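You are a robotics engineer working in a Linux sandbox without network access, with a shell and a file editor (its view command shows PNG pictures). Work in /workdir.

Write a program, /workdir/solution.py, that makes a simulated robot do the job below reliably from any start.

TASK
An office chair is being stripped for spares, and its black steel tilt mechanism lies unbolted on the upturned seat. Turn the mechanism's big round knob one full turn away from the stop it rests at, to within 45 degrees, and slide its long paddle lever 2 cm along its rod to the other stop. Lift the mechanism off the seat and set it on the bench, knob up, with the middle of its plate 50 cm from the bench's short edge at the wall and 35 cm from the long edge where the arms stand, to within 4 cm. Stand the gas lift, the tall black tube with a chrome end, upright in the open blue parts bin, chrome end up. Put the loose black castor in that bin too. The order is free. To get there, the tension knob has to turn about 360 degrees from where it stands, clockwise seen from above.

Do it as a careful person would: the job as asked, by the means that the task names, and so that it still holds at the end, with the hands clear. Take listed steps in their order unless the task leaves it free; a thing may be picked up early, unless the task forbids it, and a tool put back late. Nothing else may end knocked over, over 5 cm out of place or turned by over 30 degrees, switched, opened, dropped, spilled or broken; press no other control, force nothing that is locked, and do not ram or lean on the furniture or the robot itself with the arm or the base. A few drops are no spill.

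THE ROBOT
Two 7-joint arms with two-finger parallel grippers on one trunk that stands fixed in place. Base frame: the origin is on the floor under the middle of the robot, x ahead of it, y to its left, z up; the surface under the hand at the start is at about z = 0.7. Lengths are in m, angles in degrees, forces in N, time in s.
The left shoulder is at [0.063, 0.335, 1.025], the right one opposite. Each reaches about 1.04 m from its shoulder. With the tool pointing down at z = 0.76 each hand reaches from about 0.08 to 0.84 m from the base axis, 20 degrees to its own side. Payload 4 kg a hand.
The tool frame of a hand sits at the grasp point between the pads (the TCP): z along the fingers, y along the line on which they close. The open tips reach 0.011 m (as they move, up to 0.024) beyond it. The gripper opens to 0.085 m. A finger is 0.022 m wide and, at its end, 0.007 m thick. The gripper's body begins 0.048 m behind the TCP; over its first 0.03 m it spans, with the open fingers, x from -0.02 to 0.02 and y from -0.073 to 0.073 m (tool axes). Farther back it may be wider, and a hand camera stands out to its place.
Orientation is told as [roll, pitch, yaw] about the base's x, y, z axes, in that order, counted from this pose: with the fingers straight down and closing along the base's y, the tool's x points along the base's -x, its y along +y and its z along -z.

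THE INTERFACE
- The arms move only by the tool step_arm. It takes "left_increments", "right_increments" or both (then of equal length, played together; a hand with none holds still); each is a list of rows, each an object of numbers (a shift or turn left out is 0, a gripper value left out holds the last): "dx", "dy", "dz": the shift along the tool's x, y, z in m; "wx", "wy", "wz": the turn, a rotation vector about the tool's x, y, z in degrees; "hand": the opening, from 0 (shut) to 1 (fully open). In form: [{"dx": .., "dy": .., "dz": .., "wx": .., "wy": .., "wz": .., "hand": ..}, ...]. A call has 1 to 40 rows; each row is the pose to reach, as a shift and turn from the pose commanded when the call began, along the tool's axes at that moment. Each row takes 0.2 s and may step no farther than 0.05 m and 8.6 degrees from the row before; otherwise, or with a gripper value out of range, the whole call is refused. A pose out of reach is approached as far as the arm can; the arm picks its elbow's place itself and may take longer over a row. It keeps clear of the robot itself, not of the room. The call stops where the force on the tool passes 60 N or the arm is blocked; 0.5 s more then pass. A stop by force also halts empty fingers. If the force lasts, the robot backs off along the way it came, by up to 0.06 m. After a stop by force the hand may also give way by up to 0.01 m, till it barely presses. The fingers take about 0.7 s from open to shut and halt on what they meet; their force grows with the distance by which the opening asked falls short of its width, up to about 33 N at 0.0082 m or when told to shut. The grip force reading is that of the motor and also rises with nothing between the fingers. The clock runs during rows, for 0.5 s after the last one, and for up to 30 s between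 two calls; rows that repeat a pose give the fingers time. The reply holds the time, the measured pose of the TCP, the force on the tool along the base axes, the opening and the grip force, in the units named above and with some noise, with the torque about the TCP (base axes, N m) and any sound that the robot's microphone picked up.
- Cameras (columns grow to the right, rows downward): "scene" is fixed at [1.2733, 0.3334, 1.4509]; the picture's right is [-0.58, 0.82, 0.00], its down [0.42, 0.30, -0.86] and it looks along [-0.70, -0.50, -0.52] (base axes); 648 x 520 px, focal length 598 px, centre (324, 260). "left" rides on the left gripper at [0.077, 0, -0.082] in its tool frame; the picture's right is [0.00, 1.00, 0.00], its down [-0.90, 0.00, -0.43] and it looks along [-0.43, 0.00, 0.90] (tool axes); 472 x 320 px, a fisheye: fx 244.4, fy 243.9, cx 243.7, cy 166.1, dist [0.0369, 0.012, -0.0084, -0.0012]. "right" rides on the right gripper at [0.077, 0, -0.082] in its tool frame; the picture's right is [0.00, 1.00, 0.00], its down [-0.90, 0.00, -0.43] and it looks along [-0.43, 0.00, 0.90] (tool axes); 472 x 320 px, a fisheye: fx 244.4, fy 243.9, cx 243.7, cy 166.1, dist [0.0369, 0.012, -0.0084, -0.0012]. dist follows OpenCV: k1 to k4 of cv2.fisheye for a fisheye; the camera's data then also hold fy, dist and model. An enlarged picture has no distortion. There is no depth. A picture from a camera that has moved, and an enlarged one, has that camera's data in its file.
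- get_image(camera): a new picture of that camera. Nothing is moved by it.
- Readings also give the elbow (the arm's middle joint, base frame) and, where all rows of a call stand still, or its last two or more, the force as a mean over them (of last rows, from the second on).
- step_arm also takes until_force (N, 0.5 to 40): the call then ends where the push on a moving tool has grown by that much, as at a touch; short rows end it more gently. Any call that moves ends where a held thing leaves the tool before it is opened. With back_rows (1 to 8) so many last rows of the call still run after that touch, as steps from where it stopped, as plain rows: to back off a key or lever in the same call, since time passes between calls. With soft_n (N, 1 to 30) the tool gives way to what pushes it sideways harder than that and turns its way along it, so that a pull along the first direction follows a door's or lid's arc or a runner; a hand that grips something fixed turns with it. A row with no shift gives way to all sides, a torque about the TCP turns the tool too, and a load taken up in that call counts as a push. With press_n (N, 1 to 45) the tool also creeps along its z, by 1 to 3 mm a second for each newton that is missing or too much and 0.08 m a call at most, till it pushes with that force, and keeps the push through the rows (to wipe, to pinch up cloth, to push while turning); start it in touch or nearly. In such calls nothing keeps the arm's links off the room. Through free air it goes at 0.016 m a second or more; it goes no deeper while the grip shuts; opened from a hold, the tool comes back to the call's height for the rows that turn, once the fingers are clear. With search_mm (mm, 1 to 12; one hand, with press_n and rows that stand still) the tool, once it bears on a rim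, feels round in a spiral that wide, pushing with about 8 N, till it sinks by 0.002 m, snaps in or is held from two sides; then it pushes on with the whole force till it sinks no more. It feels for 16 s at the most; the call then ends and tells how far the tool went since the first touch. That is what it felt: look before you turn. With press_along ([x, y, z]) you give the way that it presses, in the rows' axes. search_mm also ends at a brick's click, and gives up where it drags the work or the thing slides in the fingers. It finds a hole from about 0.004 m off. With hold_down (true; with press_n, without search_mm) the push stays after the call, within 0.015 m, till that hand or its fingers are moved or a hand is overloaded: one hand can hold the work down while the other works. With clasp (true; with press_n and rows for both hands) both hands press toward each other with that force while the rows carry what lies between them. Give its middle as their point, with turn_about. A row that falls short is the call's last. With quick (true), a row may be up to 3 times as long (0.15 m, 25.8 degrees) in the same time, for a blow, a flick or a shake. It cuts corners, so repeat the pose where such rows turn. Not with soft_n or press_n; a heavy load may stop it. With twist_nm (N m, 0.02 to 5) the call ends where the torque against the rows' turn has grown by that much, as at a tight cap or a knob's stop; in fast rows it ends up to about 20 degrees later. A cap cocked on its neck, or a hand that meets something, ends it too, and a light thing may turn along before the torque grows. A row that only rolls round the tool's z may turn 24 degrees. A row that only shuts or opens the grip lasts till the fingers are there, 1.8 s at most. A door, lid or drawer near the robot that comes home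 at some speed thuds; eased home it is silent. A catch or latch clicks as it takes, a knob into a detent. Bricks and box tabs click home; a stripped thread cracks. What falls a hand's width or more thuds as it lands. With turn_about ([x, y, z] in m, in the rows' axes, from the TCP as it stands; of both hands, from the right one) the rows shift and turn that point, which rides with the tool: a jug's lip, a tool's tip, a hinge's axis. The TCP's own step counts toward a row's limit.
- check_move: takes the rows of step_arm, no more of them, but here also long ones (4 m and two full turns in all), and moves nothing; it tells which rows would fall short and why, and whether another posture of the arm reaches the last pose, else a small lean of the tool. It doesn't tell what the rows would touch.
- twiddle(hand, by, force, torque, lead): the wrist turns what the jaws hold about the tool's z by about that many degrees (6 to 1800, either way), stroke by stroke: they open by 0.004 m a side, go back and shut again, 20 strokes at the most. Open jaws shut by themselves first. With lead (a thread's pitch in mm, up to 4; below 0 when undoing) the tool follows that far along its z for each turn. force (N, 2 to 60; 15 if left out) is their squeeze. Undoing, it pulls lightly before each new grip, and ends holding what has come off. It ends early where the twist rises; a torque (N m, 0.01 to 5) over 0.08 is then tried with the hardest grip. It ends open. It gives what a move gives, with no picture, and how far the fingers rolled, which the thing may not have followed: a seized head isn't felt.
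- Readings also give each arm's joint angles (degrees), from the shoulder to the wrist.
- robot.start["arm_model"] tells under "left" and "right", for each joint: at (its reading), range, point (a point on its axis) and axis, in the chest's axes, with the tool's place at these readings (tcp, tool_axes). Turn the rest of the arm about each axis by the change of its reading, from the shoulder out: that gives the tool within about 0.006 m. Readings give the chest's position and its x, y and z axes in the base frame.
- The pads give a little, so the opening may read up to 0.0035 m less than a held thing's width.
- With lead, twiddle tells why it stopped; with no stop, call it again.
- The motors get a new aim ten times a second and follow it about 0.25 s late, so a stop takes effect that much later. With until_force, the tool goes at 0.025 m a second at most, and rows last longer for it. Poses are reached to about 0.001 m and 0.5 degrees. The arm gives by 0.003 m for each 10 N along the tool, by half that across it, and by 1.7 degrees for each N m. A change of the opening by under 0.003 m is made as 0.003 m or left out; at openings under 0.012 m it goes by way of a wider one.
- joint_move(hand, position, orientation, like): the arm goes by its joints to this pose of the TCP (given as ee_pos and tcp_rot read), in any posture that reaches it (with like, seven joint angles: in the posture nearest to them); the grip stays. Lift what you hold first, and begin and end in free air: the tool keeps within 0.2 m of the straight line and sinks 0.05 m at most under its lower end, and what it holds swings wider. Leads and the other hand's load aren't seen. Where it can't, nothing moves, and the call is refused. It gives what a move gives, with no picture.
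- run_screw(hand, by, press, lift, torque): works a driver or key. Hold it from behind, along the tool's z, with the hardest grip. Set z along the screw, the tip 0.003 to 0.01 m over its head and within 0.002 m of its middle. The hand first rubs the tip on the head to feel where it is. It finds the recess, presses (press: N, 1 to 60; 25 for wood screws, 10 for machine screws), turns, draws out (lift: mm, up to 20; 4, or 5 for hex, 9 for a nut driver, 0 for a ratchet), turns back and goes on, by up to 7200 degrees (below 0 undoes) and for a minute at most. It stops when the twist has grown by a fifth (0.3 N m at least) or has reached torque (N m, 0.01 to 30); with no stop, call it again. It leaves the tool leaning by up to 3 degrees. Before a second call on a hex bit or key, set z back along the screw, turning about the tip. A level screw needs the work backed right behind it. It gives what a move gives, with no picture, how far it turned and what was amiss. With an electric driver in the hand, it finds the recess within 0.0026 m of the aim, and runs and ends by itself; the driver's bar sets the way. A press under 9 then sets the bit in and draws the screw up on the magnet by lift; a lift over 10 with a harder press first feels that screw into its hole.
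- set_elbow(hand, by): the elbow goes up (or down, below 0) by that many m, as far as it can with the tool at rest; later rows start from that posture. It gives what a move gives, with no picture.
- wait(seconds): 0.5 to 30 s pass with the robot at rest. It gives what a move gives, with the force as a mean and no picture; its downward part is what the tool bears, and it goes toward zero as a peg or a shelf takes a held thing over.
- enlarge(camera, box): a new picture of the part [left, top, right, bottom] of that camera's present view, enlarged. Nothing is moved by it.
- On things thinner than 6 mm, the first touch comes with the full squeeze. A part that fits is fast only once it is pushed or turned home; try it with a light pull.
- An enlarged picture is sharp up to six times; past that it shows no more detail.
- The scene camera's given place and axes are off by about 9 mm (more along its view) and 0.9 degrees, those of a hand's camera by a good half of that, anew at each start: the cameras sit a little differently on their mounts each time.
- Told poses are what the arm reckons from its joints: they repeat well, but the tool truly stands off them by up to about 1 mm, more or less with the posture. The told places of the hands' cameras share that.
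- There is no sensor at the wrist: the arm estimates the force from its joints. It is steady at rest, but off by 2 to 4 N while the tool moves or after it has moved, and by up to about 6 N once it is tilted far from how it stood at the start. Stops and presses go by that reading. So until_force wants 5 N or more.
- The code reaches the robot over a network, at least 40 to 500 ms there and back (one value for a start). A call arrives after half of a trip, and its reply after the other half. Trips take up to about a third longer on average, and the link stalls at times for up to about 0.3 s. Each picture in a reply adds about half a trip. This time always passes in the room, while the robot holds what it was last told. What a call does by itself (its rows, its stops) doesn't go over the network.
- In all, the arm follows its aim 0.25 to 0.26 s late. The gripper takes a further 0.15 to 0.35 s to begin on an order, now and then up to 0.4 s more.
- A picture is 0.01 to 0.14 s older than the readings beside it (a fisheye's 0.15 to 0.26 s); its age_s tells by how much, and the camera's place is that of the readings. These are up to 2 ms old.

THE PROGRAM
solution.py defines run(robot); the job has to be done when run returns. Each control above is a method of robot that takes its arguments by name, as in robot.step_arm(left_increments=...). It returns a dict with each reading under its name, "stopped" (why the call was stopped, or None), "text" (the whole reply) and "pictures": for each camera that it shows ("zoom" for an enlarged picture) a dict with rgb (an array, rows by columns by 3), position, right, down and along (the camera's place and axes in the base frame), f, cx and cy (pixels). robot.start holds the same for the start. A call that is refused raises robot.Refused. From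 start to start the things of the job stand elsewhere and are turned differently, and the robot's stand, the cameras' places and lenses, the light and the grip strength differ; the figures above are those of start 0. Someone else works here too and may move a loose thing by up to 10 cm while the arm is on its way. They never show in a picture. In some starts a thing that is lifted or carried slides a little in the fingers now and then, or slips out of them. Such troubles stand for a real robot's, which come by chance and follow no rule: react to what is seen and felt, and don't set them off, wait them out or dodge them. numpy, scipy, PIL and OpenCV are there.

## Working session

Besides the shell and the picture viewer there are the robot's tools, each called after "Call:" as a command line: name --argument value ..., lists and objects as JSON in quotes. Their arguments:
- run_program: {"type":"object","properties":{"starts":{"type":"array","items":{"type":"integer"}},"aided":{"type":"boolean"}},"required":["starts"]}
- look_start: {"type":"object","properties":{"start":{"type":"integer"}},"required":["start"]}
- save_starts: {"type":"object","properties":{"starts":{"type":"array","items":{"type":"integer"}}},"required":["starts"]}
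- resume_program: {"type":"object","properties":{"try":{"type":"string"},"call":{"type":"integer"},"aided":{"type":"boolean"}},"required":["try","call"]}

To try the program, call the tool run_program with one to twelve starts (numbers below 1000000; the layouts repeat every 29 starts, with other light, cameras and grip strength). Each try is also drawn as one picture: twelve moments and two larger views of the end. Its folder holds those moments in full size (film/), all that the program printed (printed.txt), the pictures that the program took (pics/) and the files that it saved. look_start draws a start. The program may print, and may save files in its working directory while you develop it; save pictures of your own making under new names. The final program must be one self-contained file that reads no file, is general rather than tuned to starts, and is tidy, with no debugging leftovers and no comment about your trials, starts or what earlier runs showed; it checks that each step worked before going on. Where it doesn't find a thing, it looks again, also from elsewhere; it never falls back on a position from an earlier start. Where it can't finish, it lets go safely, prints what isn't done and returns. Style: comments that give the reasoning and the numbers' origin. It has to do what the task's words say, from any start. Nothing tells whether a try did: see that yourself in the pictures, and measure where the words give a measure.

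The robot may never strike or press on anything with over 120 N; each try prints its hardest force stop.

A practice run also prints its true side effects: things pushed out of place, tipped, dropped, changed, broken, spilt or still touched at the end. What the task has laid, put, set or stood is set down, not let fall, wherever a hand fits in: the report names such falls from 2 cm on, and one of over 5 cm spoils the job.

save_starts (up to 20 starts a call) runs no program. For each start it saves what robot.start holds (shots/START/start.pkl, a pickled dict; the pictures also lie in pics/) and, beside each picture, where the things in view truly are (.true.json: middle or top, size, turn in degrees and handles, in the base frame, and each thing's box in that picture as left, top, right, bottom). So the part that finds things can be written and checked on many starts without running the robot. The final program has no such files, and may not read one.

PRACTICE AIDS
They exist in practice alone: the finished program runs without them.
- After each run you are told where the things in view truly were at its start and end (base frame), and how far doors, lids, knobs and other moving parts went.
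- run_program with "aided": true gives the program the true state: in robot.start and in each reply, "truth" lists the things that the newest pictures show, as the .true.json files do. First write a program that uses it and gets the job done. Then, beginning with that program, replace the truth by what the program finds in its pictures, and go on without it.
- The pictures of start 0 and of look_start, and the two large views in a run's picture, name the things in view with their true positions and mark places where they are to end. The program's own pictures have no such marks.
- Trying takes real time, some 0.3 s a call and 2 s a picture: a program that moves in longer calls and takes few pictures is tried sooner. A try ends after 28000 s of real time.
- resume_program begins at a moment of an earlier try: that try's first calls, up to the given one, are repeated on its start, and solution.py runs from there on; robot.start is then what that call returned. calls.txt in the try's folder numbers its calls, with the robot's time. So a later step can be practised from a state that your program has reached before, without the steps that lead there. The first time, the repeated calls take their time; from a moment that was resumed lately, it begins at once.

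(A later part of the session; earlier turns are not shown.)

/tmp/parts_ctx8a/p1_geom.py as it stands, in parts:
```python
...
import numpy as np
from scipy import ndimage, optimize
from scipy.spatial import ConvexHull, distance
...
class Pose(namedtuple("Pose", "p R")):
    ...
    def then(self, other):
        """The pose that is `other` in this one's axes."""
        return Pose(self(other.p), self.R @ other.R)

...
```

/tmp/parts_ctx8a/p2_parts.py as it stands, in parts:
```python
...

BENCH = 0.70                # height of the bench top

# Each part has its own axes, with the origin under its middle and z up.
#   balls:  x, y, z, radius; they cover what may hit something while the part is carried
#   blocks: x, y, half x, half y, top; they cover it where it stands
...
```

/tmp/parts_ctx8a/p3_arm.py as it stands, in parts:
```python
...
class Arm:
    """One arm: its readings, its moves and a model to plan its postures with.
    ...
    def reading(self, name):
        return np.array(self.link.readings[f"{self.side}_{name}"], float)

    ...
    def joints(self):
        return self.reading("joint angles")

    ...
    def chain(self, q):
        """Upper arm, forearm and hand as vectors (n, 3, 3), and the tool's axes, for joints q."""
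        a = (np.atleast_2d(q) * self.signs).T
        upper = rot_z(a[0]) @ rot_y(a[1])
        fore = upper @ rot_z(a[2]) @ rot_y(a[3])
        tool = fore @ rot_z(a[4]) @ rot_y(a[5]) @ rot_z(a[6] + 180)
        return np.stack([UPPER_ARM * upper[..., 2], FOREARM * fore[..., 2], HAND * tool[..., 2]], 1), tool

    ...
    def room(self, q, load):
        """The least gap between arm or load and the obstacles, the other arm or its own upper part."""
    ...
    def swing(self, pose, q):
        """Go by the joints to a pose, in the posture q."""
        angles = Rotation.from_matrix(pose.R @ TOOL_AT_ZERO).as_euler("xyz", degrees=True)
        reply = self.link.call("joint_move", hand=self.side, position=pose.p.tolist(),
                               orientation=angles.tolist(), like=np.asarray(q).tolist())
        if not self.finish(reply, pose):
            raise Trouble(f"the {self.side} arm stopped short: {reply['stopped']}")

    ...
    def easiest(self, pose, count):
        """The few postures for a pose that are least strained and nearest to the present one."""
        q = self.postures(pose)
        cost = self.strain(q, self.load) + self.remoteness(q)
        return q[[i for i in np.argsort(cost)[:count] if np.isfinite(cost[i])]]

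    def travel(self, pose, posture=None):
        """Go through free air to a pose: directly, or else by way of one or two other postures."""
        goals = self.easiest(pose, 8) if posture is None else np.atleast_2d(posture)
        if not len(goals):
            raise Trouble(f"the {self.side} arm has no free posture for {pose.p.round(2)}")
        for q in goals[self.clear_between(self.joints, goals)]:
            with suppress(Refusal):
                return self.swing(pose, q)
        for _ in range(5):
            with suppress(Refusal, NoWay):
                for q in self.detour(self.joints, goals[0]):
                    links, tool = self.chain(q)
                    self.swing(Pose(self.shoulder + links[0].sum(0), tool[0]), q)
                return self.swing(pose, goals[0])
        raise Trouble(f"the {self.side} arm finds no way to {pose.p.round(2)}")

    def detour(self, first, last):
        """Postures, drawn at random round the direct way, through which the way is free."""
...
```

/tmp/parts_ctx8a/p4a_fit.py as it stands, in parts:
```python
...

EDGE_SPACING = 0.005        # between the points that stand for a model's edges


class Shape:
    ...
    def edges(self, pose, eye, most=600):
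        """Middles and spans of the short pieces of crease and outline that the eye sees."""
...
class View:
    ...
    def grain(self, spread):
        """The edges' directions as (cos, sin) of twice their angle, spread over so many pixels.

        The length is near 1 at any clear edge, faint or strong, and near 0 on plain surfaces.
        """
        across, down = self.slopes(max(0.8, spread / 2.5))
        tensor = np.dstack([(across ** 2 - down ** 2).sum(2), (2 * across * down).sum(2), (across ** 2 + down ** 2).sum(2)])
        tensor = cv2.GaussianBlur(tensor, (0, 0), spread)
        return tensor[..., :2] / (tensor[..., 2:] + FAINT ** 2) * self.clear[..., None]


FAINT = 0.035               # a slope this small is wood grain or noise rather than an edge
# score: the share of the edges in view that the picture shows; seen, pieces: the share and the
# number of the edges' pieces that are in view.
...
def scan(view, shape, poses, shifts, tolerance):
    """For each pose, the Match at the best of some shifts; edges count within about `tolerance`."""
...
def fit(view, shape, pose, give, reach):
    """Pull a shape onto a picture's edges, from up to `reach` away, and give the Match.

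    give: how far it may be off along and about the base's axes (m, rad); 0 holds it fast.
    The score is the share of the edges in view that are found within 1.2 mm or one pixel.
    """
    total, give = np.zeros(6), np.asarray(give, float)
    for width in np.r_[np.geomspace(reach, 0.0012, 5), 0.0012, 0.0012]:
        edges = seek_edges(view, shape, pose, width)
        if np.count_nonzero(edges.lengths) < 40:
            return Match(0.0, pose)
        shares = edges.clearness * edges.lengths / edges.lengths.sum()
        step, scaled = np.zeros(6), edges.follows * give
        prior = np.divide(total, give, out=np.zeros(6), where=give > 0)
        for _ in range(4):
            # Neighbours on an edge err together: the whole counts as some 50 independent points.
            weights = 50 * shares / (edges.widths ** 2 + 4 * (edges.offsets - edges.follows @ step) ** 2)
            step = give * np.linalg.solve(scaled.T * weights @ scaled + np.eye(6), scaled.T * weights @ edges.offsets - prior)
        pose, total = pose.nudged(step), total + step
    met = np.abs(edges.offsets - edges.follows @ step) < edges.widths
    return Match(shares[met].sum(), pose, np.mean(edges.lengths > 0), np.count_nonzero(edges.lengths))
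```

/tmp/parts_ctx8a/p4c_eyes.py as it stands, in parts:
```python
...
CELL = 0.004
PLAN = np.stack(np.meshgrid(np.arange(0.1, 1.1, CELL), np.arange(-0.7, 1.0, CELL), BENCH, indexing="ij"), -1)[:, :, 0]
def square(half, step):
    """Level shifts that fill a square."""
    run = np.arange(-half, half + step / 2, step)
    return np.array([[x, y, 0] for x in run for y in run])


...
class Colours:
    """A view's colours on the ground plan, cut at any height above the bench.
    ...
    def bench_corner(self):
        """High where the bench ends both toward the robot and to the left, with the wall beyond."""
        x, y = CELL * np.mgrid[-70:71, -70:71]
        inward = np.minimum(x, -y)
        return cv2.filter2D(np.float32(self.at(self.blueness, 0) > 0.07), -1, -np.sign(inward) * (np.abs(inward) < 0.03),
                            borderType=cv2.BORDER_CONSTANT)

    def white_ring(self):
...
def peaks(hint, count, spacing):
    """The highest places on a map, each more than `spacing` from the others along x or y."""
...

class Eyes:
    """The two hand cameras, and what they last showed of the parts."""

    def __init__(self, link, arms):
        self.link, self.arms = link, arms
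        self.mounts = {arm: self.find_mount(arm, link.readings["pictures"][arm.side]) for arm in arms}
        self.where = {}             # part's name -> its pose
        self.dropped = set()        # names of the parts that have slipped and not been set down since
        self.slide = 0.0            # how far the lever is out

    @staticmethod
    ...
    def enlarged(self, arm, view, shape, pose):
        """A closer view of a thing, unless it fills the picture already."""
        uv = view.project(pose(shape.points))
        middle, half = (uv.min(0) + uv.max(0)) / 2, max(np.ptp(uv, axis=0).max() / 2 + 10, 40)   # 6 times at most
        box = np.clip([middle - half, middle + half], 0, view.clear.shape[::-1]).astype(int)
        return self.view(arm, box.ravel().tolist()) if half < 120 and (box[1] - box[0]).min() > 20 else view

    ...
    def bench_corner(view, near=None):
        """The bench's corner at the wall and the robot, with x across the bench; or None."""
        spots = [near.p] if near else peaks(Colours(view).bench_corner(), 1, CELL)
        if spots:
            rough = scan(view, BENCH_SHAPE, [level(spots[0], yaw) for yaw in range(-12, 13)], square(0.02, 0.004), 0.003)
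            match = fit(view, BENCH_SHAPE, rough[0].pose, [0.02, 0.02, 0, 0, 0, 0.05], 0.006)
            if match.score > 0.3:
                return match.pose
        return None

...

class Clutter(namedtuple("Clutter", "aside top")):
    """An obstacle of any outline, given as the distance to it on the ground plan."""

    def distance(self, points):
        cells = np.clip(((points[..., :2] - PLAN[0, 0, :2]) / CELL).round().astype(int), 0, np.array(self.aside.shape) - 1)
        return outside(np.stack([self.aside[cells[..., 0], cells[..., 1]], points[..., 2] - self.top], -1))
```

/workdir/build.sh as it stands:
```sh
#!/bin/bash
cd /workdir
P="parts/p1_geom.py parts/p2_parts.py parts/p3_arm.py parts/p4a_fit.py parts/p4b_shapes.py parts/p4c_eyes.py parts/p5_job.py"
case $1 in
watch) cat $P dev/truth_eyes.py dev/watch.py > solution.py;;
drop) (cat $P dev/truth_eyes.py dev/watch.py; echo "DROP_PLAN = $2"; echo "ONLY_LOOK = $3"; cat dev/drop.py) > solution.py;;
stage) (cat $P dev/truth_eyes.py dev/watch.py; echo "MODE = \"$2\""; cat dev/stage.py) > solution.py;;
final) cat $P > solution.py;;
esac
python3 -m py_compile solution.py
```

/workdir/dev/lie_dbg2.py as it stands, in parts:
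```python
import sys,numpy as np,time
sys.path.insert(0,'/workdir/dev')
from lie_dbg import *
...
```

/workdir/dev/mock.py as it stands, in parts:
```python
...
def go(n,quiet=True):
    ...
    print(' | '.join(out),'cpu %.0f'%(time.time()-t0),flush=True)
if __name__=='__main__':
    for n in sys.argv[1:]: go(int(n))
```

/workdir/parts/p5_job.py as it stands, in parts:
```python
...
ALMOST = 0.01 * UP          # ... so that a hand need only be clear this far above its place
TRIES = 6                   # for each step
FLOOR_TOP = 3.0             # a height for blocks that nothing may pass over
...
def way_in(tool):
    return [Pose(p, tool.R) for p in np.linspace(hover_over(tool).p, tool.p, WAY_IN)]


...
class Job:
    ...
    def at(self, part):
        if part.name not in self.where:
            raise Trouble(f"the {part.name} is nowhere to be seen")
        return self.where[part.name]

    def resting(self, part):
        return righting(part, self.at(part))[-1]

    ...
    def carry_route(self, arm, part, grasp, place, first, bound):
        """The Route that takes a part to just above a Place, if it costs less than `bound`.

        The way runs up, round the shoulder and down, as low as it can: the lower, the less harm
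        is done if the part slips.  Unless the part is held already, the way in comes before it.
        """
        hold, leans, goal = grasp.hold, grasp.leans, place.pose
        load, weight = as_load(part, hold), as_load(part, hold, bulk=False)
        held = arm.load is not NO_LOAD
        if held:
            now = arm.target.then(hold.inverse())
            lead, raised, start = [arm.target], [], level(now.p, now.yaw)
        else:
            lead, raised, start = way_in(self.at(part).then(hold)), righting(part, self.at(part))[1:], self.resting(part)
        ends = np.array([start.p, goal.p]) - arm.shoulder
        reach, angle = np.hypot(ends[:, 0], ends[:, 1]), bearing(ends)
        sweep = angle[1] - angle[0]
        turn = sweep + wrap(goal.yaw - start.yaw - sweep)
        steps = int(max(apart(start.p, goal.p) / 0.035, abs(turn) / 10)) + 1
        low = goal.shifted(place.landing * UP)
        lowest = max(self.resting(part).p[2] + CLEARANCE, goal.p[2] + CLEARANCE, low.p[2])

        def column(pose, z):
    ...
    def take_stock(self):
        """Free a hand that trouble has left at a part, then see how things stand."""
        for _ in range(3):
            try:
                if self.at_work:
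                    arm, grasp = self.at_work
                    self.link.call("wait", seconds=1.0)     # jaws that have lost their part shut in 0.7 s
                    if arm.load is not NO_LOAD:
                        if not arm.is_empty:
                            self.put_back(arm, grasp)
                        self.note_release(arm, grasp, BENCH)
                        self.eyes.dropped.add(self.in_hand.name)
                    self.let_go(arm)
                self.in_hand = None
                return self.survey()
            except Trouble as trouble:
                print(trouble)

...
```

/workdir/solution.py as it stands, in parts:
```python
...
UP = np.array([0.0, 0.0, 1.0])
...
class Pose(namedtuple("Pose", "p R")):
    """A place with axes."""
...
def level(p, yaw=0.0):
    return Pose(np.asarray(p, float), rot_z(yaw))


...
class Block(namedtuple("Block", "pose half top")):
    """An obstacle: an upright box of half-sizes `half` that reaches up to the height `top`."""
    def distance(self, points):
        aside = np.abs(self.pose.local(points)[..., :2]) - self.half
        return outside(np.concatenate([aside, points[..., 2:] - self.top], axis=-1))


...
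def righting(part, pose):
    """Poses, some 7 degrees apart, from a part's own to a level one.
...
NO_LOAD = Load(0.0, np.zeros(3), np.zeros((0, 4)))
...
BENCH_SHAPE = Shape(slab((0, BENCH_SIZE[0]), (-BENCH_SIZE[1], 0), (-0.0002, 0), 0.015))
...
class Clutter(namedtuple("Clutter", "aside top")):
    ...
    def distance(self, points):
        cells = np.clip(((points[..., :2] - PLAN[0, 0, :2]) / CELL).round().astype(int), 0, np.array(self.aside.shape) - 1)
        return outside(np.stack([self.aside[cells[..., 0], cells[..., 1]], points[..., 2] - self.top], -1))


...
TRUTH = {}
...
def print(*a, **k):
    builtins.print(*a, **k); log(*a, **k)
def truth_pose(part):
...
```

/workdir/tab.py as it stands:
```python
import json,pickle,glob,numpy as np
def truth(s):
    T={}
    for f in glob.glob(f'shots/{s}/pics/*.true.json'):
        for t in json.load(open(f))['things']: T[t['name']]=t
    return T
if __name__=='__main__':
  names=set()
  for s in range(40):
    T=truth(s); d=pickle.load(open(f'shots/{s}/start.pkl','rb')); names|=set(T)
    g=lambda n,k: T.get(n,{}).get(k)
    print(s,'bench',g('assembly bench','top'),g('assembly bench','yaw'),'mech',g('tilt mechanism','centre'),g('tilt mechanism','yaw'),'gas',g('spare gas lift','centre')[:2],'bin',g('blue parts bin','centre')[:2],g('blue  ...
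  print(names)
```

```bash
cd /workdir; cp /tmp/parts_ctx8a/p5_job.py parts/p5_job.py; ./build.sh watch; cat > dev/lay.py <<'E'
import sys,numpy as np
sys.path.insert(0,'/workdir')
import solution as S
from tab import truth
rows=[]
for n in range(29):
    S.TRUTH.clear(); S.TRUTH.update(truth(n)); c=np.array(S.TRUTH['assembly bench']['top'])
    P={p.name:S.truth_pose(p) for p in S.PARTS}; b,g,k,m=P['bin'],P['gas lift'],P['castor'],P['tilt mechanism']
    gb=S.Block(b,np.array([.1175,.073]),9).distance(g.p)-.0245
    seat=S.Block(S.level(c+[0.244,-0.391,0],-62),np.array([0.234,0.218]),9)
    cs=b([[x,y,0] for x in(-.1175,.1175) for y in(-.073,.073)])
    print(n,(c[:2]-[.638,.15]).round(2),'bin',(b.p-c)[:2].round(3),round(b.yaw),'gas',(g.p-c)[:2].round(3),'g-b %.3f g-seat %.3f b-seat %.3f b-cas %.3f binminx %.3f'%(gb,seat.distance(g.p)-.0245,seat.distance(cs).min(),S.Block(b,np.array([.1175,.073]),9).distance(k.p)-.03,cs[:,0].min()-c[0]+.39),(k.p-c)[:2].round(3) if n<3 else '',round(k.yaw),round(m.yaw))
E
./py dev/lay.py
```

```text
0 [0. 0.] bin [-0.262 -0.304] -174 gas [-0.249 -0.557] g-b 0.155 g-seat 0.271 b-seat 0.106 b-cas 0.143 binminx 0.004 [-0.2  -0.05] -180 0
1 [0.   0.05] bin [-0.189 -0.328] -71 gas [-0.106 -0.524] g-b 0.070 g-seat 0.129 b-seat 0.080 b-cas 0.119 binminx 0.093 [-0.2  -0.05] -180 0
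2 [0.05 0.05] bin [-0.25  -0.341] 152 gas [-0.114 -0.527] g-b 0.070 g-seat 0.137 b-seat 0.069 b-cas 0.177 binminx 0.002 [-0.2  -0.05] -180 0
3 [0. 0.] bin [-0.209 -0.279] 157 gas [-0.115 -0.598] g-b 0.182 g-seat 0.172 b-seat 0.033 b-cas 0.112 binminx 0.044  -180 0
4 [0.05 0.  ] bin [-0.288 -0.415] 172 gas [-0.183 -0.603] g-b 0.075 g-seat 0.234 b-seat 0.125 b-cas 0.271 binminx -0.025  -180 0
5 [0.   0.05] bin [-0.195 -0.322] 174 gas [-0.123 -0.481] g-b 0.054 g-seat 0.124 b-seat 0.029 b-cas 0.167 binminx 0.071  -180 0
6 [-0.05  0.  ] bin [-0.208 -0.234] 90 gas [-0.264 -0.493] g-b 0.117 g-seat 0.254 b-seat 0.098 b-cas 0.037 binminx 0.109  -180 0
7 [0.   0.05] bin [-0.19  -0.308] 113 gas [-0.306 -0.594] g-b 0.152 g-seat 0.338 b-seat 0.065 b-cas 0.096 binminx 0.088  -180 0
8 [0.   0.05] bin [-0.266 -0.285] -147 gas [-0.2   -0.499] g-b 0.118 g-seat 0.200 b-seat 0.069 b-cas 0.080 binminx -0.014  -180 0
9 [-0.05  0.  ] bin [-0.303 -0.424] -89 gas [-0.132 -0.462] g-b 0.072 g-seat 0.123 b-seat 0.176 b-cas 0.227 binminx 0.011  -180 0
10 [0.   0.05] bin [-0.197 -0.352] 64 gas [-0.153 -0.568] g-b 0.059 g-seat 0.191 b-seat 0.023 b-cas 0.135 binminx 0.076  -180 0
11 [0.   0.05] bin [-0.213 -0.421] -171 gas [-0.33  -0.566] g-b 0.032 g-seat 0.346 b-seat 0.064 b-cas 0.262 binminx 0.050  -180 0
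12 [-0.05  0.  ] bin [-0.202 -0.33 ] 174 gas [-0.244 -0.556] g-b 0.132 g-seat 0.266 b-seat 0.026 b-cas 0.176 binminx 0.064  -180 0
13 [0.  0.1] bin [-0.289 -0.238] -151 gas [-0.206 -0.627] g-b 0.282 g-seat 0.266 b-seat 0.102 b-cas 0.040 binminx -0.037  -180 0
14 [0.   0.05] bin [-0.224 -0.288] 91 gas [-0.126 -0.486] g-b 0.060 g-seat 0.129 b-seat 0.135 b-cas 0.090 binminx 0.091  -180 0
15 [-0.05  0.05] bin [-0.208 -0.218] -161 gas [-0.295 -0.418] g-b 0.068 g-seat 0.246 b-seat 0.041 b-cas 0.053 binminx 0.047  -180 0
16 [0. 0.] bin [-0.285 -0.267] 124 gas [-0.237 -0.525] g-b 0.103 g-seat 0.245 b-seat 0.107 b-cas 0.090 binminx -0.021  -180 0
17 [0.   0.05] bin [-0.206 -0.234] 109 gas [-0.105 -0.621] g-b 0.257 g-seat 0.174 b-seat 0.052 b-cas 0.025 binminx 0.077  -180 0
18 [-0.05  0.1 ] bin [-0.309 -0.241] -108 gas [-0.351 -0.431] g-b 0.052 g-seat 0.302 b-seat 0.198 b-cas 0.068 binminx -0.024  -180 0
19 [0.05 0.  ] bin [-0.226 -0.374] -92 gas [-0.171 -0.552] g-b 0.033 g-seat 0.200 b-seat 0.094 b-cas 0.177 binminx 0.086  -180 0
20 [0.   0.05] bin [-0.294 -0.267] 13 gas [-0.245 -0.451] g-b 0.093 g-seat 0.217 b-seat 0.108 b-cas 0.090 binminx -0.035  -180 0
21 [-0.05  0.05] bin [-0.273 -0.28 ] -11 gas [-0.199 -0.436] g-b 0.042 g-seat 0.170 b-seat 0.103 b-cas 0.136 binminx -0.012  -180 0
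22 [-0.05  0.05] bin [-0.215 -0.224] 23 gas [-0.12  -0.449] g-b 0.147 g-seat 0.106 b-seat 0.045 b-cas 0.052 binminx 0.038  -180 0
23 [0.05 0.  ] bin [-0.267 -0.388] -8 gas [-0.121 -0.524] g-b 0.037 g-seat 0.142 b-seat 0.094 b-cas 0.241 binminx -0.004  -180 0
24 [0.   0.05] bin [-0.212 -0.206] -19 gas [-0.26  -0.607] g-b 0.297 g-seat 0.304 b-seat 0.072 b-cas 0.048 binminx 0.043  -180 0
25 [-0.05  0.05] bin [-0.28  -0.466] -179 gas [-0.305 -0.606] g-b 0.042 g-seat 0.343 b-seat 0.142 b-cas 0.312 binminx -0.009  -180 0
26 [-0.05  0.1 ] bin [-0.29  -0.276] -103 gas [-0.171 -0.595] g-b 0.178 g-seat 0.220 b-seat 0.174 b-cas 0.093 binminx 0.003  -180 0
27 [0.  0.1] bin [-0.228 -0.378] -91 gas [-0.177 -0.583] g-b 0.062 g-seat 0.219 b-seat 0.097 b-cas 0.181 binminx 0.086  -180 0
28 [-0.05  0.1 ] bin [-0.26  -0.309] -20 gas [-0.166 -0.55 ] g-b 0.107 g-seat 0.194 b-seat 0.066 b-cas 0.161 binminx -0.006  -180 0
```

```bash
cd /workdir; nproc; cat > dev/synth.py <<'E'
"""Planner on synthetic layouts: synth.py seed..."""
import sys,copy,numpy as np
sys.path.insert(0,'/workdir/dev')
import mock, solution as S
from tab import truth as _truth
def layout(seed):
    r=np.random.default_rng(seed); T=copy.deepcopy(_truth(0)); c0=np.array(T['assembly bench']['top'])
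    off=np.array([r.choice([-.05,0,.05]),r.choice([0,.05,.1]),0]); c=c0+off
    seat=S.Block(S.level(c+[0.244,-0.391,0],-62),np.array([0.234,0.218]),9); k=c+[-.2,-.05,0]
    while True:
        b=S.level(c+[r.uniform(-.315,-.185),r.uniform(-.47,-.2),0],r.uniform(-180,180)); g=c+[r.uniform(-.355,-.1),r.uniform(-.63,-.41),0]
        B=S.Block(b,np.array([.1175,.073]),9); cs=b([[x,y,0] for x in(-.1175,.1175) for y in(-.073,.073)])
        if .03<B.distance(g)-.0245<r.choice([.06,.4]) and seat.distance(cs).min()>.02 and .02<B.distance(k)-.03: break
    for t in T.values():
        for key in ('centre','top'):
            if key in t and np.size(t[key])==3: t[key]=(np.array(t[key])+off).tolist()
    T['blue parts bin']['centre']=b([0,0,.062]).tolist(); T['blue parts bin']['handles']=[b([.1,0,0]).tolist()]
    T['spare gas lift']['centre']=(g+[0,0,.172]).tolist()
    return T,f"off {off[:2]} bin {(b.p-c)[:2].round(2)} {b.yaw:.0f} gas {(g-c)[:2].round(2)} gb {B.distance(g)-.0245:.2f} bc {B.distance(k)-.03:.2f}"
if __name__=='__main__':
    for s in sys.argv[1:]:
        T,d=layout(int(s)); mock.truth=lambda n:T; print(s,d,end=' ')
        try: mock.go(0)
        except Exception as e: print('CRASH',repr(e),flush=True)
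E
cp solution.py /tmp/sol_watch.py; export OMP_NUM_THREADS=1; (./py dev/synth.py $(seq 0 2 78) > /tmp/s0.txt 2>&1 & ./py dev/synth.py $(seq 1 2 79) > /tmp/s1.txt 2>&1; wait); cat /tmp/s0.txt /tmp/s1.txt | wc -l
```

```text
2
Still running in the background as job /tmp/bash_jobs.1000/546186ffd144 (pid 8848).
```

```bash
sleep 500; cat /tmp/s0.txt /tmp/s1.txt | wc -l; cat /tmp/s0.txt /tmp/s1.txt | grep '!!\|CRASH' | sed 's/START 0//; s/  */ /g' | cut -c1-520
```

```text
52
10 off [0.05 0.1 ] bin [-0.21 -0.36] 164 gas [-0.14 -0.56] gb 0.08 bc 0.19 | cas l t14 to [-20 -10] -116 pc6 c7 | til r t74 to [ 43 -158] 30 pc8 c32 z0.98 tq36.3 rm0.029 | til l t30 to [4 1] 10 pc1 c2 z0.88 tq31.4 rm0.067 | til l t0 c5 | til l t0 c1 | gas r t75 to [ 60 -20] 4 pc8 c4 z1.06 tq24.1 rm0.036 | !! the right arm finds no way to [ 0.36 -0.28 1.22] cpu 78
```

```bash
sleep 240; cat /tmp/s0.txt /tmp/s1.txt | wc -l; cat /tmp/s0.txt /tmp/s1.txt | grep '!!\|CRASH' | sed 's/START 0//; s/  */ /g' | cut -c1-620; python3 - <<'E'
import re
L=[l for f in('/tmp/s0.txt','/tmp/s1.txt') for l in open(f) if 'cpu' in l]
tq=[max(map(float,re.findall(r'tq([\d.]+)',l))) for l in L]; rm=[min(map(float,re.findall(r'rm([\d.]+)',l))) for l in L]
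z=[float(re.search(r'til .*? z([\d.]+)',l)[1]) for l in L]
print(sorted(tq)[-12:],sorted(rm)[:12],sorted(z)[-8:]); print(sorted(int(re.search(r'cpu (\d+)',l)[1]) for l in L)[-5:])
import collections; print(collections.Counter(re.search(r'\| gas (\w t\d+)',l)[1] for l in L if '| gas' in l), collections.Counter(l.count('| til') for l in L))
E
```

```text
79
10 off [0.05 0.1 ] bin [-0.21 -0.36] 164 gas [-0.14 -0.56] gb 0.08 bc 0.19 | cas l t14 to [-20 -10] -116 pc6 c7 | til r t74 to [ 43 -158] 30 pc8 c32 z0.98 tq36.3 rm0.029 | til l t30 to [4 1] 10 pc1 c2 z0.88 tq31.4 rm0.067 | til l t0 c5 | til l t0 c1 | gas r t75 to [ 60 -20] 4 pc8 c4 z1.06 tq24.1 rm0.036 | !! the right arm finds no way to [ 0.36 -0.28 1.22] cpu 78
[36.2, 36.2, 36.2, 36.2, 36.3, 36.3, 36.3, 36.3, 36.4, 36.8, 36.9, 37.0] [0.01, 0.01, 0.011, 0.011, 0.012, 0.014, 0.014, 0.016, 0.02, 0.02, 0.02, 0.02] [0.98, 0.98, 0.98, 0.98, 0.98, 0.98, 0.98, 1.0]
[85, 85, 88, 89, 95]
Counter({'r t75': 77, 'l t75': 2}) Counter({4: 45, 3: 34})
```

```bash
cd /workdir; cat /tmp/s0.txt /tmp/s1.txt | grep -E 'tq(36\.[4-9]|37)|rm0\.01[0-4]' | sed 's/START 0//; s/  */ /g; s/| cas[^|]*//; s/| til . t[0-9]* c[0-9]* //g' | cut -c1-330; echo; cat /tmp/s0.txt /tmp/s1.txt | grep 'off \[0.05' | grep -o 'off [^b]*\|tq3[4-9]\.[0-9]' | tr '\n' ' ' | sed 's/off/\noff/g' | sort | uniq -c | sort -k3,4 | head -40 | tr '\n' ';' | sed 's/  */ /g'
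```

```text
4 off [0.05 0.1 ] bin [-0.29 -0.23] 16 gas [-0.12 -0.53] gb 0.23 bc 0.05 | til r t74 to [ -76 -119] 20 pc8 c31 z0.98 tq36.3 rm0.014 | til l t0 to [4 1] 10 pc1 c3 z0.88 tq31.4 rm0.068 | gas r t75 to [-60 25] 16 pc11 c4 z1.06 tq23.1 rm0.043 cpu 41
40 off [0. 0.1] bin [-0.22 -0.22] -159 gas [-0.18 -0.43] gb 0.12 bc 0.04 | til r t55 to [-40 -76] 90 pc8 c25 z1.00 tq36.4 rm0.011 | til l t0 to [0 4] 90 pc1 c3 z0.88 tq31.9 rm0.072 | gas r t75 to [60 25] 1 pc11 c4 z1.06 tq21.3 rm0.087 cpu 67
42 off [-0.05 0.1 ] bin [-0.26 -0.24] 71 gas [-0.33 -0.42] gb 0.05 bc 0.05 | til r t55 to [ 42 -117] 60 pc8 c9 z0.94 tq33.5 rm0.012 | til l t0 to [1 4] 70 pc1 c3 z0.88 tq30.8 rm0.072 | gas r t75 to [ 60 -20] -9 pc8 c4 z1.06 tq20.6 rm0.080 cpu 66
5 off [0.05 0.1 ] bin [-0.21 -0.33] -77 gas [-0.34 -0.55] gb 0.10 bc 0.12 | til r t74 to [-39 -36] 70 pc8 c29 z0.94 tq37.0 rm0.040 | til l t30 to [1 4] 70 pc1 c3 z0.88 tq30.1 rm0.072 | gas r t75 to [-60 15] 3 pc8 c4 z1.08 tq21.7 rm0.076 cpu 67
13 off [0.05 0.1 ] bin [-0.2 -0.25] -86 gas [-0.34 -0.42] gb 0.06 bc 0.05 | til r t74 to [-77 -78] 30 pc11 c33 z0.98 tq36.8 rm0.010 | til l t0 to [4 1] 10 pc1 c3 z0.88 tq31.9 rm0.068 | gas r t75 to [ 60 -25] 14 pc11 c4 z1.06 tq24.8 rm0.056 cpu 43
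15 off [0.05 0.1 ] bin [-0.21 -0.38] -164 gas [-0.21 -0.6 ] gb 0.11 bc 0.21 | til r t74 to [-39 -76] 70 pc8 c30 z0.94 tq36.9 rm0.035 | til l t0 to [4 1] 10 pc1 c3 z0.88 tq31.9 rm0.068 | gas r t75 to [60 25] -4 pc11 c4 z1.06 tq23.3 rm0.065 cpu 79
17 off [0.05 0.1 ] bin [-0.29 -0.32] -47 gas [-0.3 -0.55] gb 0.07 bc 0.15 | til r t80 to [ -36 -159] 10 pc8 c28 z0.93 tq36.2 rm0.014 | til l t0 to [4 1] 10 pc1 c3 z0.88 tq31.9 rm0.068 | gas r t75 to [-60 20] 33 pc8 c4 z1.06 tq22.0 rm0.057 cpu 89
35 off [-0.05 0.05] bin [-0.27 -0.24] -86 gas [-0.11 -0.42] gb 0.08 bc 0.04 | til r t65 to [ 1 -8] 70 pc3 c12 z0.94 tq34.6 rm0.011 | gas r t75 to [60 15] 14 pc8 c4 z1.06 tq21.6 rm0.055 cpu 54
43 off [0. 0.05] bin [-0.24 -0.22] 179 gas [-0.35 -0.6 ] gb 0.29 bc 0.06 | til r t74 to [1 4] 70 pc3 c16 z0.94 tq35.4 rm0.010 | gas r t75 to [ 60 -25] 19 pc11 c4 z1.06 tq17.8 rm0.066 cpu 58

 1 ; 1 off [0.05 0. ] tq35.2 ; 2 off [0.05 0. ] tq34.5 ; 3 off [0.05 0. ] tq34.3 ; 3 off [0.05 0. ] tq34.6 ; 1 off [0.05 0.05] tq35.9 ; 5 off [0.05 0.05] tq36.1 ; 6 off [0.05 0.05] tq35.4 ; 1 off [0.05 0.1 ] tq36.8 ; 1 off [0.05 0.1 ] tq36.9 ; 1 off [0.05 0.1 ] tq37.0 ; 3 off [0.05 0.1 ] tq36.3 ; 4 off [0.05 0.1 ] tq36.2 ;
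```

```bash
cd /workdir; cat > /tmp/dbg10.py <<'E'
import sys,numpy as np
sys.path.insert(0,'/workdir/dev')
import mock, synth, solution as S
T,d=synth.layout(10); mock.truth=lambda n:T
_tr=S.Arm.travel
def tr(a,pose,posture=None):
    try: return _tr(a,pose,posture)
    except S.Trouble:
        g=a.easiest(pose,8); print('from',a.joints.round(),a.target.p.round(2),'room',a.room(a.joints,a.load)); print(g.round())
        for q in g:
            try: print(np.round(a.detour(a.joints,q)))
            except S.NoWay: print('no')
        raise
S.Arm.travel=tr
mock.go(0)
E
OMP_NUM_THREADS=1 ./py /tmp/dbg10.py 2>&1 | cut -c1-200
```

```text
from [  79.   56.    9.   75.   47.  104. -138.] [ 0.39 -0.01  0.98] room [0.033]
[[  85.   15.  103.   74.  -16.  108. -167.]
 [  82.   19.  106.   74.  -19.  110. -162.]
 [  89.   12.   99.   74.  168. -107.    7.]
 [  85.   15.  103.   74.  164. -108.   13.]
 [  82.   19.  106.   74.  161. -110.   18.]
 [ -65.   19. -106.   74.   19.  110.  145.]
 [ -68.   15. -103.   74.   16.  108.  150.]
 [ -71.   12.  -99.   74.   12.  107.  155.]]
no
[[  75.   64.   10.   59.   18.  101. -132.]
 [  80.   35.   11.   95.   33.  105. -141.]]
no
no
no
[[  55.   33.  -36.  108.   51.   70. -101.]
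 [   0.   23.  -86.   78.   15.   83.   34.]]
no
no
START 0 | cas l t14 to [-20 -10] -116 pc6 c7 | til r t74 to [  43 -158] 30 pc8 c32 z0.98 tq36.3 rm0.029 | til l t30 to [4 1] 10 pc1 c2 z0.88 tq31.4 rm0.067 | til l t0 c5 | til l t0 c1 | gas r t75 to [
```

```bash
cd /workdir; python3 - <<'E'
import re
def sub(f,a,b):
    s=open(f).read(); assert s.count(a)==1,(f,a,s.count(a)); open(f,'w').write(s.replace(a,b))
sub('parts/p3_arm.py','''        for _ in range(5):
            with suppress(Refusal, NoWay):
                for q in self.detour(self.joints, goals[0]):
                    links, tool = self.chain(q)
                    self.swing(Pose(self.shoulder + links[0].sum(0), tool[0]), q)
                return self.swing(pose, goals[0])
''','''        for goal in np.resize(goals, (8, 7)):       # each in turn; a single one gets eight draws
            with suppress(Refusal, NoWay):
                for q in self.detour(self.joints, goal):
                    links, tool = self.chain(q)
                    self.swing(Pose(self.shoulder + links[0].sum(0), tool[0]), q)
                return self.swing(pose, goal)
''')
sub('parts/p5_job.py','TRIES = 6                   # for each step','TRIES = 8                   # for each step: the mechanism may need two carries, and each may slip')
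sub('parts/p2_parts.py','''BENCH = 0.70                # height of the bench top

# Each part has its own axes, with the origin under its middle and z up.
''','''BENCH = 0.70                # height of the bench top, from the robot's description

# The parts' sizes are measured in enlarged pictures, their weights (N) with the arm's force reading.
# Each part has its own axes, with the origin under its middle and z up.
#   centre: that of its mass
''')
sub('parts/p4a_fit.py','''FAINT = 0.035               # a slope this small is wood grain or noise rather than an edge
''','')
sub('parts/p4a_fit.py','''EDGE_SPACING = 0.005        # between the points that stand for a model's edges
''','''# Without depth, things are found by fitting their known shapes to the edges in a picture.
EDGE_SPACING = 0.005        # between the points that stand for a model's edges
FAINT = 0.035               # a slope this small is wood grain or noise rather than an edge
''')
s=open('parts/p4c_eyes.py').read()
i=s.index('class Clutter('); c=s[i:]; s=s[:i].rstrip('\n')+'\n'
s=s.replace('class Eyes:',c+'\n\nclass Eyes:'); open('parts/p4c_eyes.py','w').write(s)
E
./build.sh final; awk 'length>118 {print FILENAME":"FNR": "length}' parts/*.py; python3 -m pyflakes solution.py 2>&1 | head; python3 - <<'E'
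import ast,re,collections
src=open('/workdir/solution.py').read(); t=ast.parse(src)
names=set()
for n in ast.walk(t):
    if isinstance(n,(ast.FunctionDef,ast.ClassDef)): names.add(n.name)
    if isinstance(n,ast.Name) and isinstance(n.ctx,ast.Store): names.add(n.id)
    if isinstance(n,ast.Attribute) and isinstance(n.ctx,ast.Store): names.add(n.attr)
    if isinstance(n,ast.alias): names.add(n.asname or n.name)
    if isinstance(n,ast.arg): names.add(n.arg)
print([n for n in names if len(re.findall(r'\b'+n+r'\b',src))<2])
print(re.findall(r'.*\b(?:start \d|trial|run \d|tried|earlier|debug|TODO)\b.*',src))
E
```

```text
parts/p2_parts.py:66: 119
parts/p4a_fit.py:116: 124
parts/p4a_fit.py:182: 126
parts/p4b_shapes.py:59: 119
parts/p4c_eyes.py:58: 121
parts/p4c_eyes.py:152: 123
parts/p4c_eyes.py:217: 121
parts/p4c_eyes.py:281: 121
parts/p5_job.py:163: 121
parts/p5_job.py:184: 119
parts/p5_job.py:414: 120
parts/p5_job.py:456: 120
python3.13: No module named pyflakes
['optimize', '__call__']
['    tried, put_off = [], []', '        step = next((step for step in undone if tried.count(step) < TRIES and step not in put_off), None)', '        tried.append(step)', '            put_off += [step] * (isinstance(trouble, NoWay) and tried.count(step) > 1)']
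```

```bash
cd /workdir; python3 - <<'E'
def sub(f,a,b):
    s=open(f).read(); assert s.count(a)==1,(f,a,s.count(a)); open(f,'w').write(s.replace(a,b))
sub('parts/p1_geom.py','from scipy import ndimage, optimize','from scipy import ndimage')
sub('parts/p4a_fit.py','''        tensor = np.dstack([(across ** 2 - down ** 2).sum(2), (2 * across * down).sum(2), (across ** 2 + down ** 2).sum(2)])
''','''        tensor = np.stack([across ** 2 - down ** 2, 2 * across * down, across ** 2 + down ** 2], -1).sum(2)
''')
sub('parts/p4a_fit.py','''            step = give * np.linalg.solve(scaled.T * weights @ scaled + np.eye(6), scaled.T * weights @ edges.offsets - prior)
''','''            weighted = scaled.T * weights
            step = give * np.linalg.solve(weighted @ scaled + np.eye(6), weighted @ edges.offsets - prior)
''')
sub('parts/p4c_eyes.py','''        return cv2.filter2D(np.float32(self.at(self.blueness, 0) > 0.07), -1, -np.sign(inward) * (np.abs(inward) < 0.03),
                            borderType=cv2.BORDER_CONSTANT)
''','''        not_wood = np.float32(self.at(self.blueness, 0) > 0.07)
        return cv2.filter2D(not_wood, -1, -np.sign(inward) * (np.abs(inward) < 0.03), borderType=cv2.BORDER_CONSTANT)
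''')
sub('parts/p4c_eyes.py','''        cells = np.clip(((points[..., :2] - PLAN[0, 0, :2]) / CELL).round().astype(int), 0, np.array(self.aside.shape) - 1)
''','''        cells = ((points[..., :2] - PLAN[0, 0, :2]) / CELL).round().astype(int).clip(0, np.array(self.aside.shape) - 1)
''')
sub('parts/p4c_eyes.py','''        middle, half = (uv.min(0) + uv.max(0)) / 2, max(np.ptp(uv, axis=0).max() / 2 + 10, 40)   # 6 times at most
''','''        middle = (uv.min(0) + uv.max(0)) / 2
        half = max(np.ptp(uv, axis=0).max() / 2 + 10, 40)       # 40 pixels make it 6 times, the most that is sharp
''')
sub('parts/p4c_eyes.py','''            rough = scan(view, BENCH_SHAPE, [level(spots[0], yaw) for yaw in range(-12, 13)], square(0.02, 0.004), 0.003)
''','''            poses = [level(spots[0], yaw) for yaw in range(-12, 13)]
            rough = scan(view, BENCH_SHAPE, poses, square(0.02, 0.004), 0.003)
''')
sub('parts/p5_job.py','''            lead, raised, start = way_in(self.at(part).then(hold)), righting(part, self.at(part))[1:], self.resting(part)
''','''            now = self.at(part)
            lead, raised, start = way_in(now.then(hold)), righting(part, now)[1:], self.resting(part)
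''')
sub('parts/p5_job.py','''        held = arm.load is not NO_LOAD
        if held:
''','''        if arm.load is not NO_LOAD:
''')
E
awk 'length>120 {print FILENAME":"FNR": "$0}' parts/*.py; ./build.sh watch; OMP_NUM_THREADS=1 ./py dev/synth.py 10 | cut -c1-400;  grep -n "optimize" dev/truth_eyes.py dev/watch.py; ./build.sh final; wc -l solution.py; cp solution.py /tmp/final_b.py
```

```text
parts/p4c_eyes.py:218:         spots = [level(spot + height * UP) for spot in peaks(search.hint(Colours(view)), search.spots, 2 * search.within)
10 off [0.05 0.1 ] bin [-0.21 -0.36] 164 gas [-0.14 -0.56] gb 0.08 bc 0.19 START 0 | cas l t14 to [-20 -10] -116 pc6 c7 | til r t74 to [  43 -158] 30 pc8 c32 z0.98 tq36.3 rm0.029 | til l t30 to [4 1] 10 pc1 c2 z0.88 tq31.4 rm0.067 | til l t0 c5 | til l t0 c1 | gas r t75 to [ 60 -20] 4 pc8 c4 z1.06 tq24.1 rm0.036 |    !! the right arm finds no way to [ 0.36 -0.28  1.22] cpu 81
1669 solution.py
```

```bash
cd /workdir; python3 - <<'E'
def sub(f,a,b):
    s=open(f).read(); assert s.count(a)==1,(f,a,s.count(a)); open(f,'w').write(s.replace(a,b))
sub('parts/p4c_eyes.py','''        spots = [level(spot + height * UP) for spot in peaks(search.hint(Colours(view)), search.spots, 2 * search.within)
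                 for height in search.heights]
''','''        hinted = peaks(search.hint(Colours(view)), search.spots, 2 * search.within)
        spots = [level(spot + height * UP) for spot in hinted for height in search.heights]
''')
E
./build.sh final; cp solution.py /tmp/final_b.py; grep -c "open(" solution.py
```

```text
0
```

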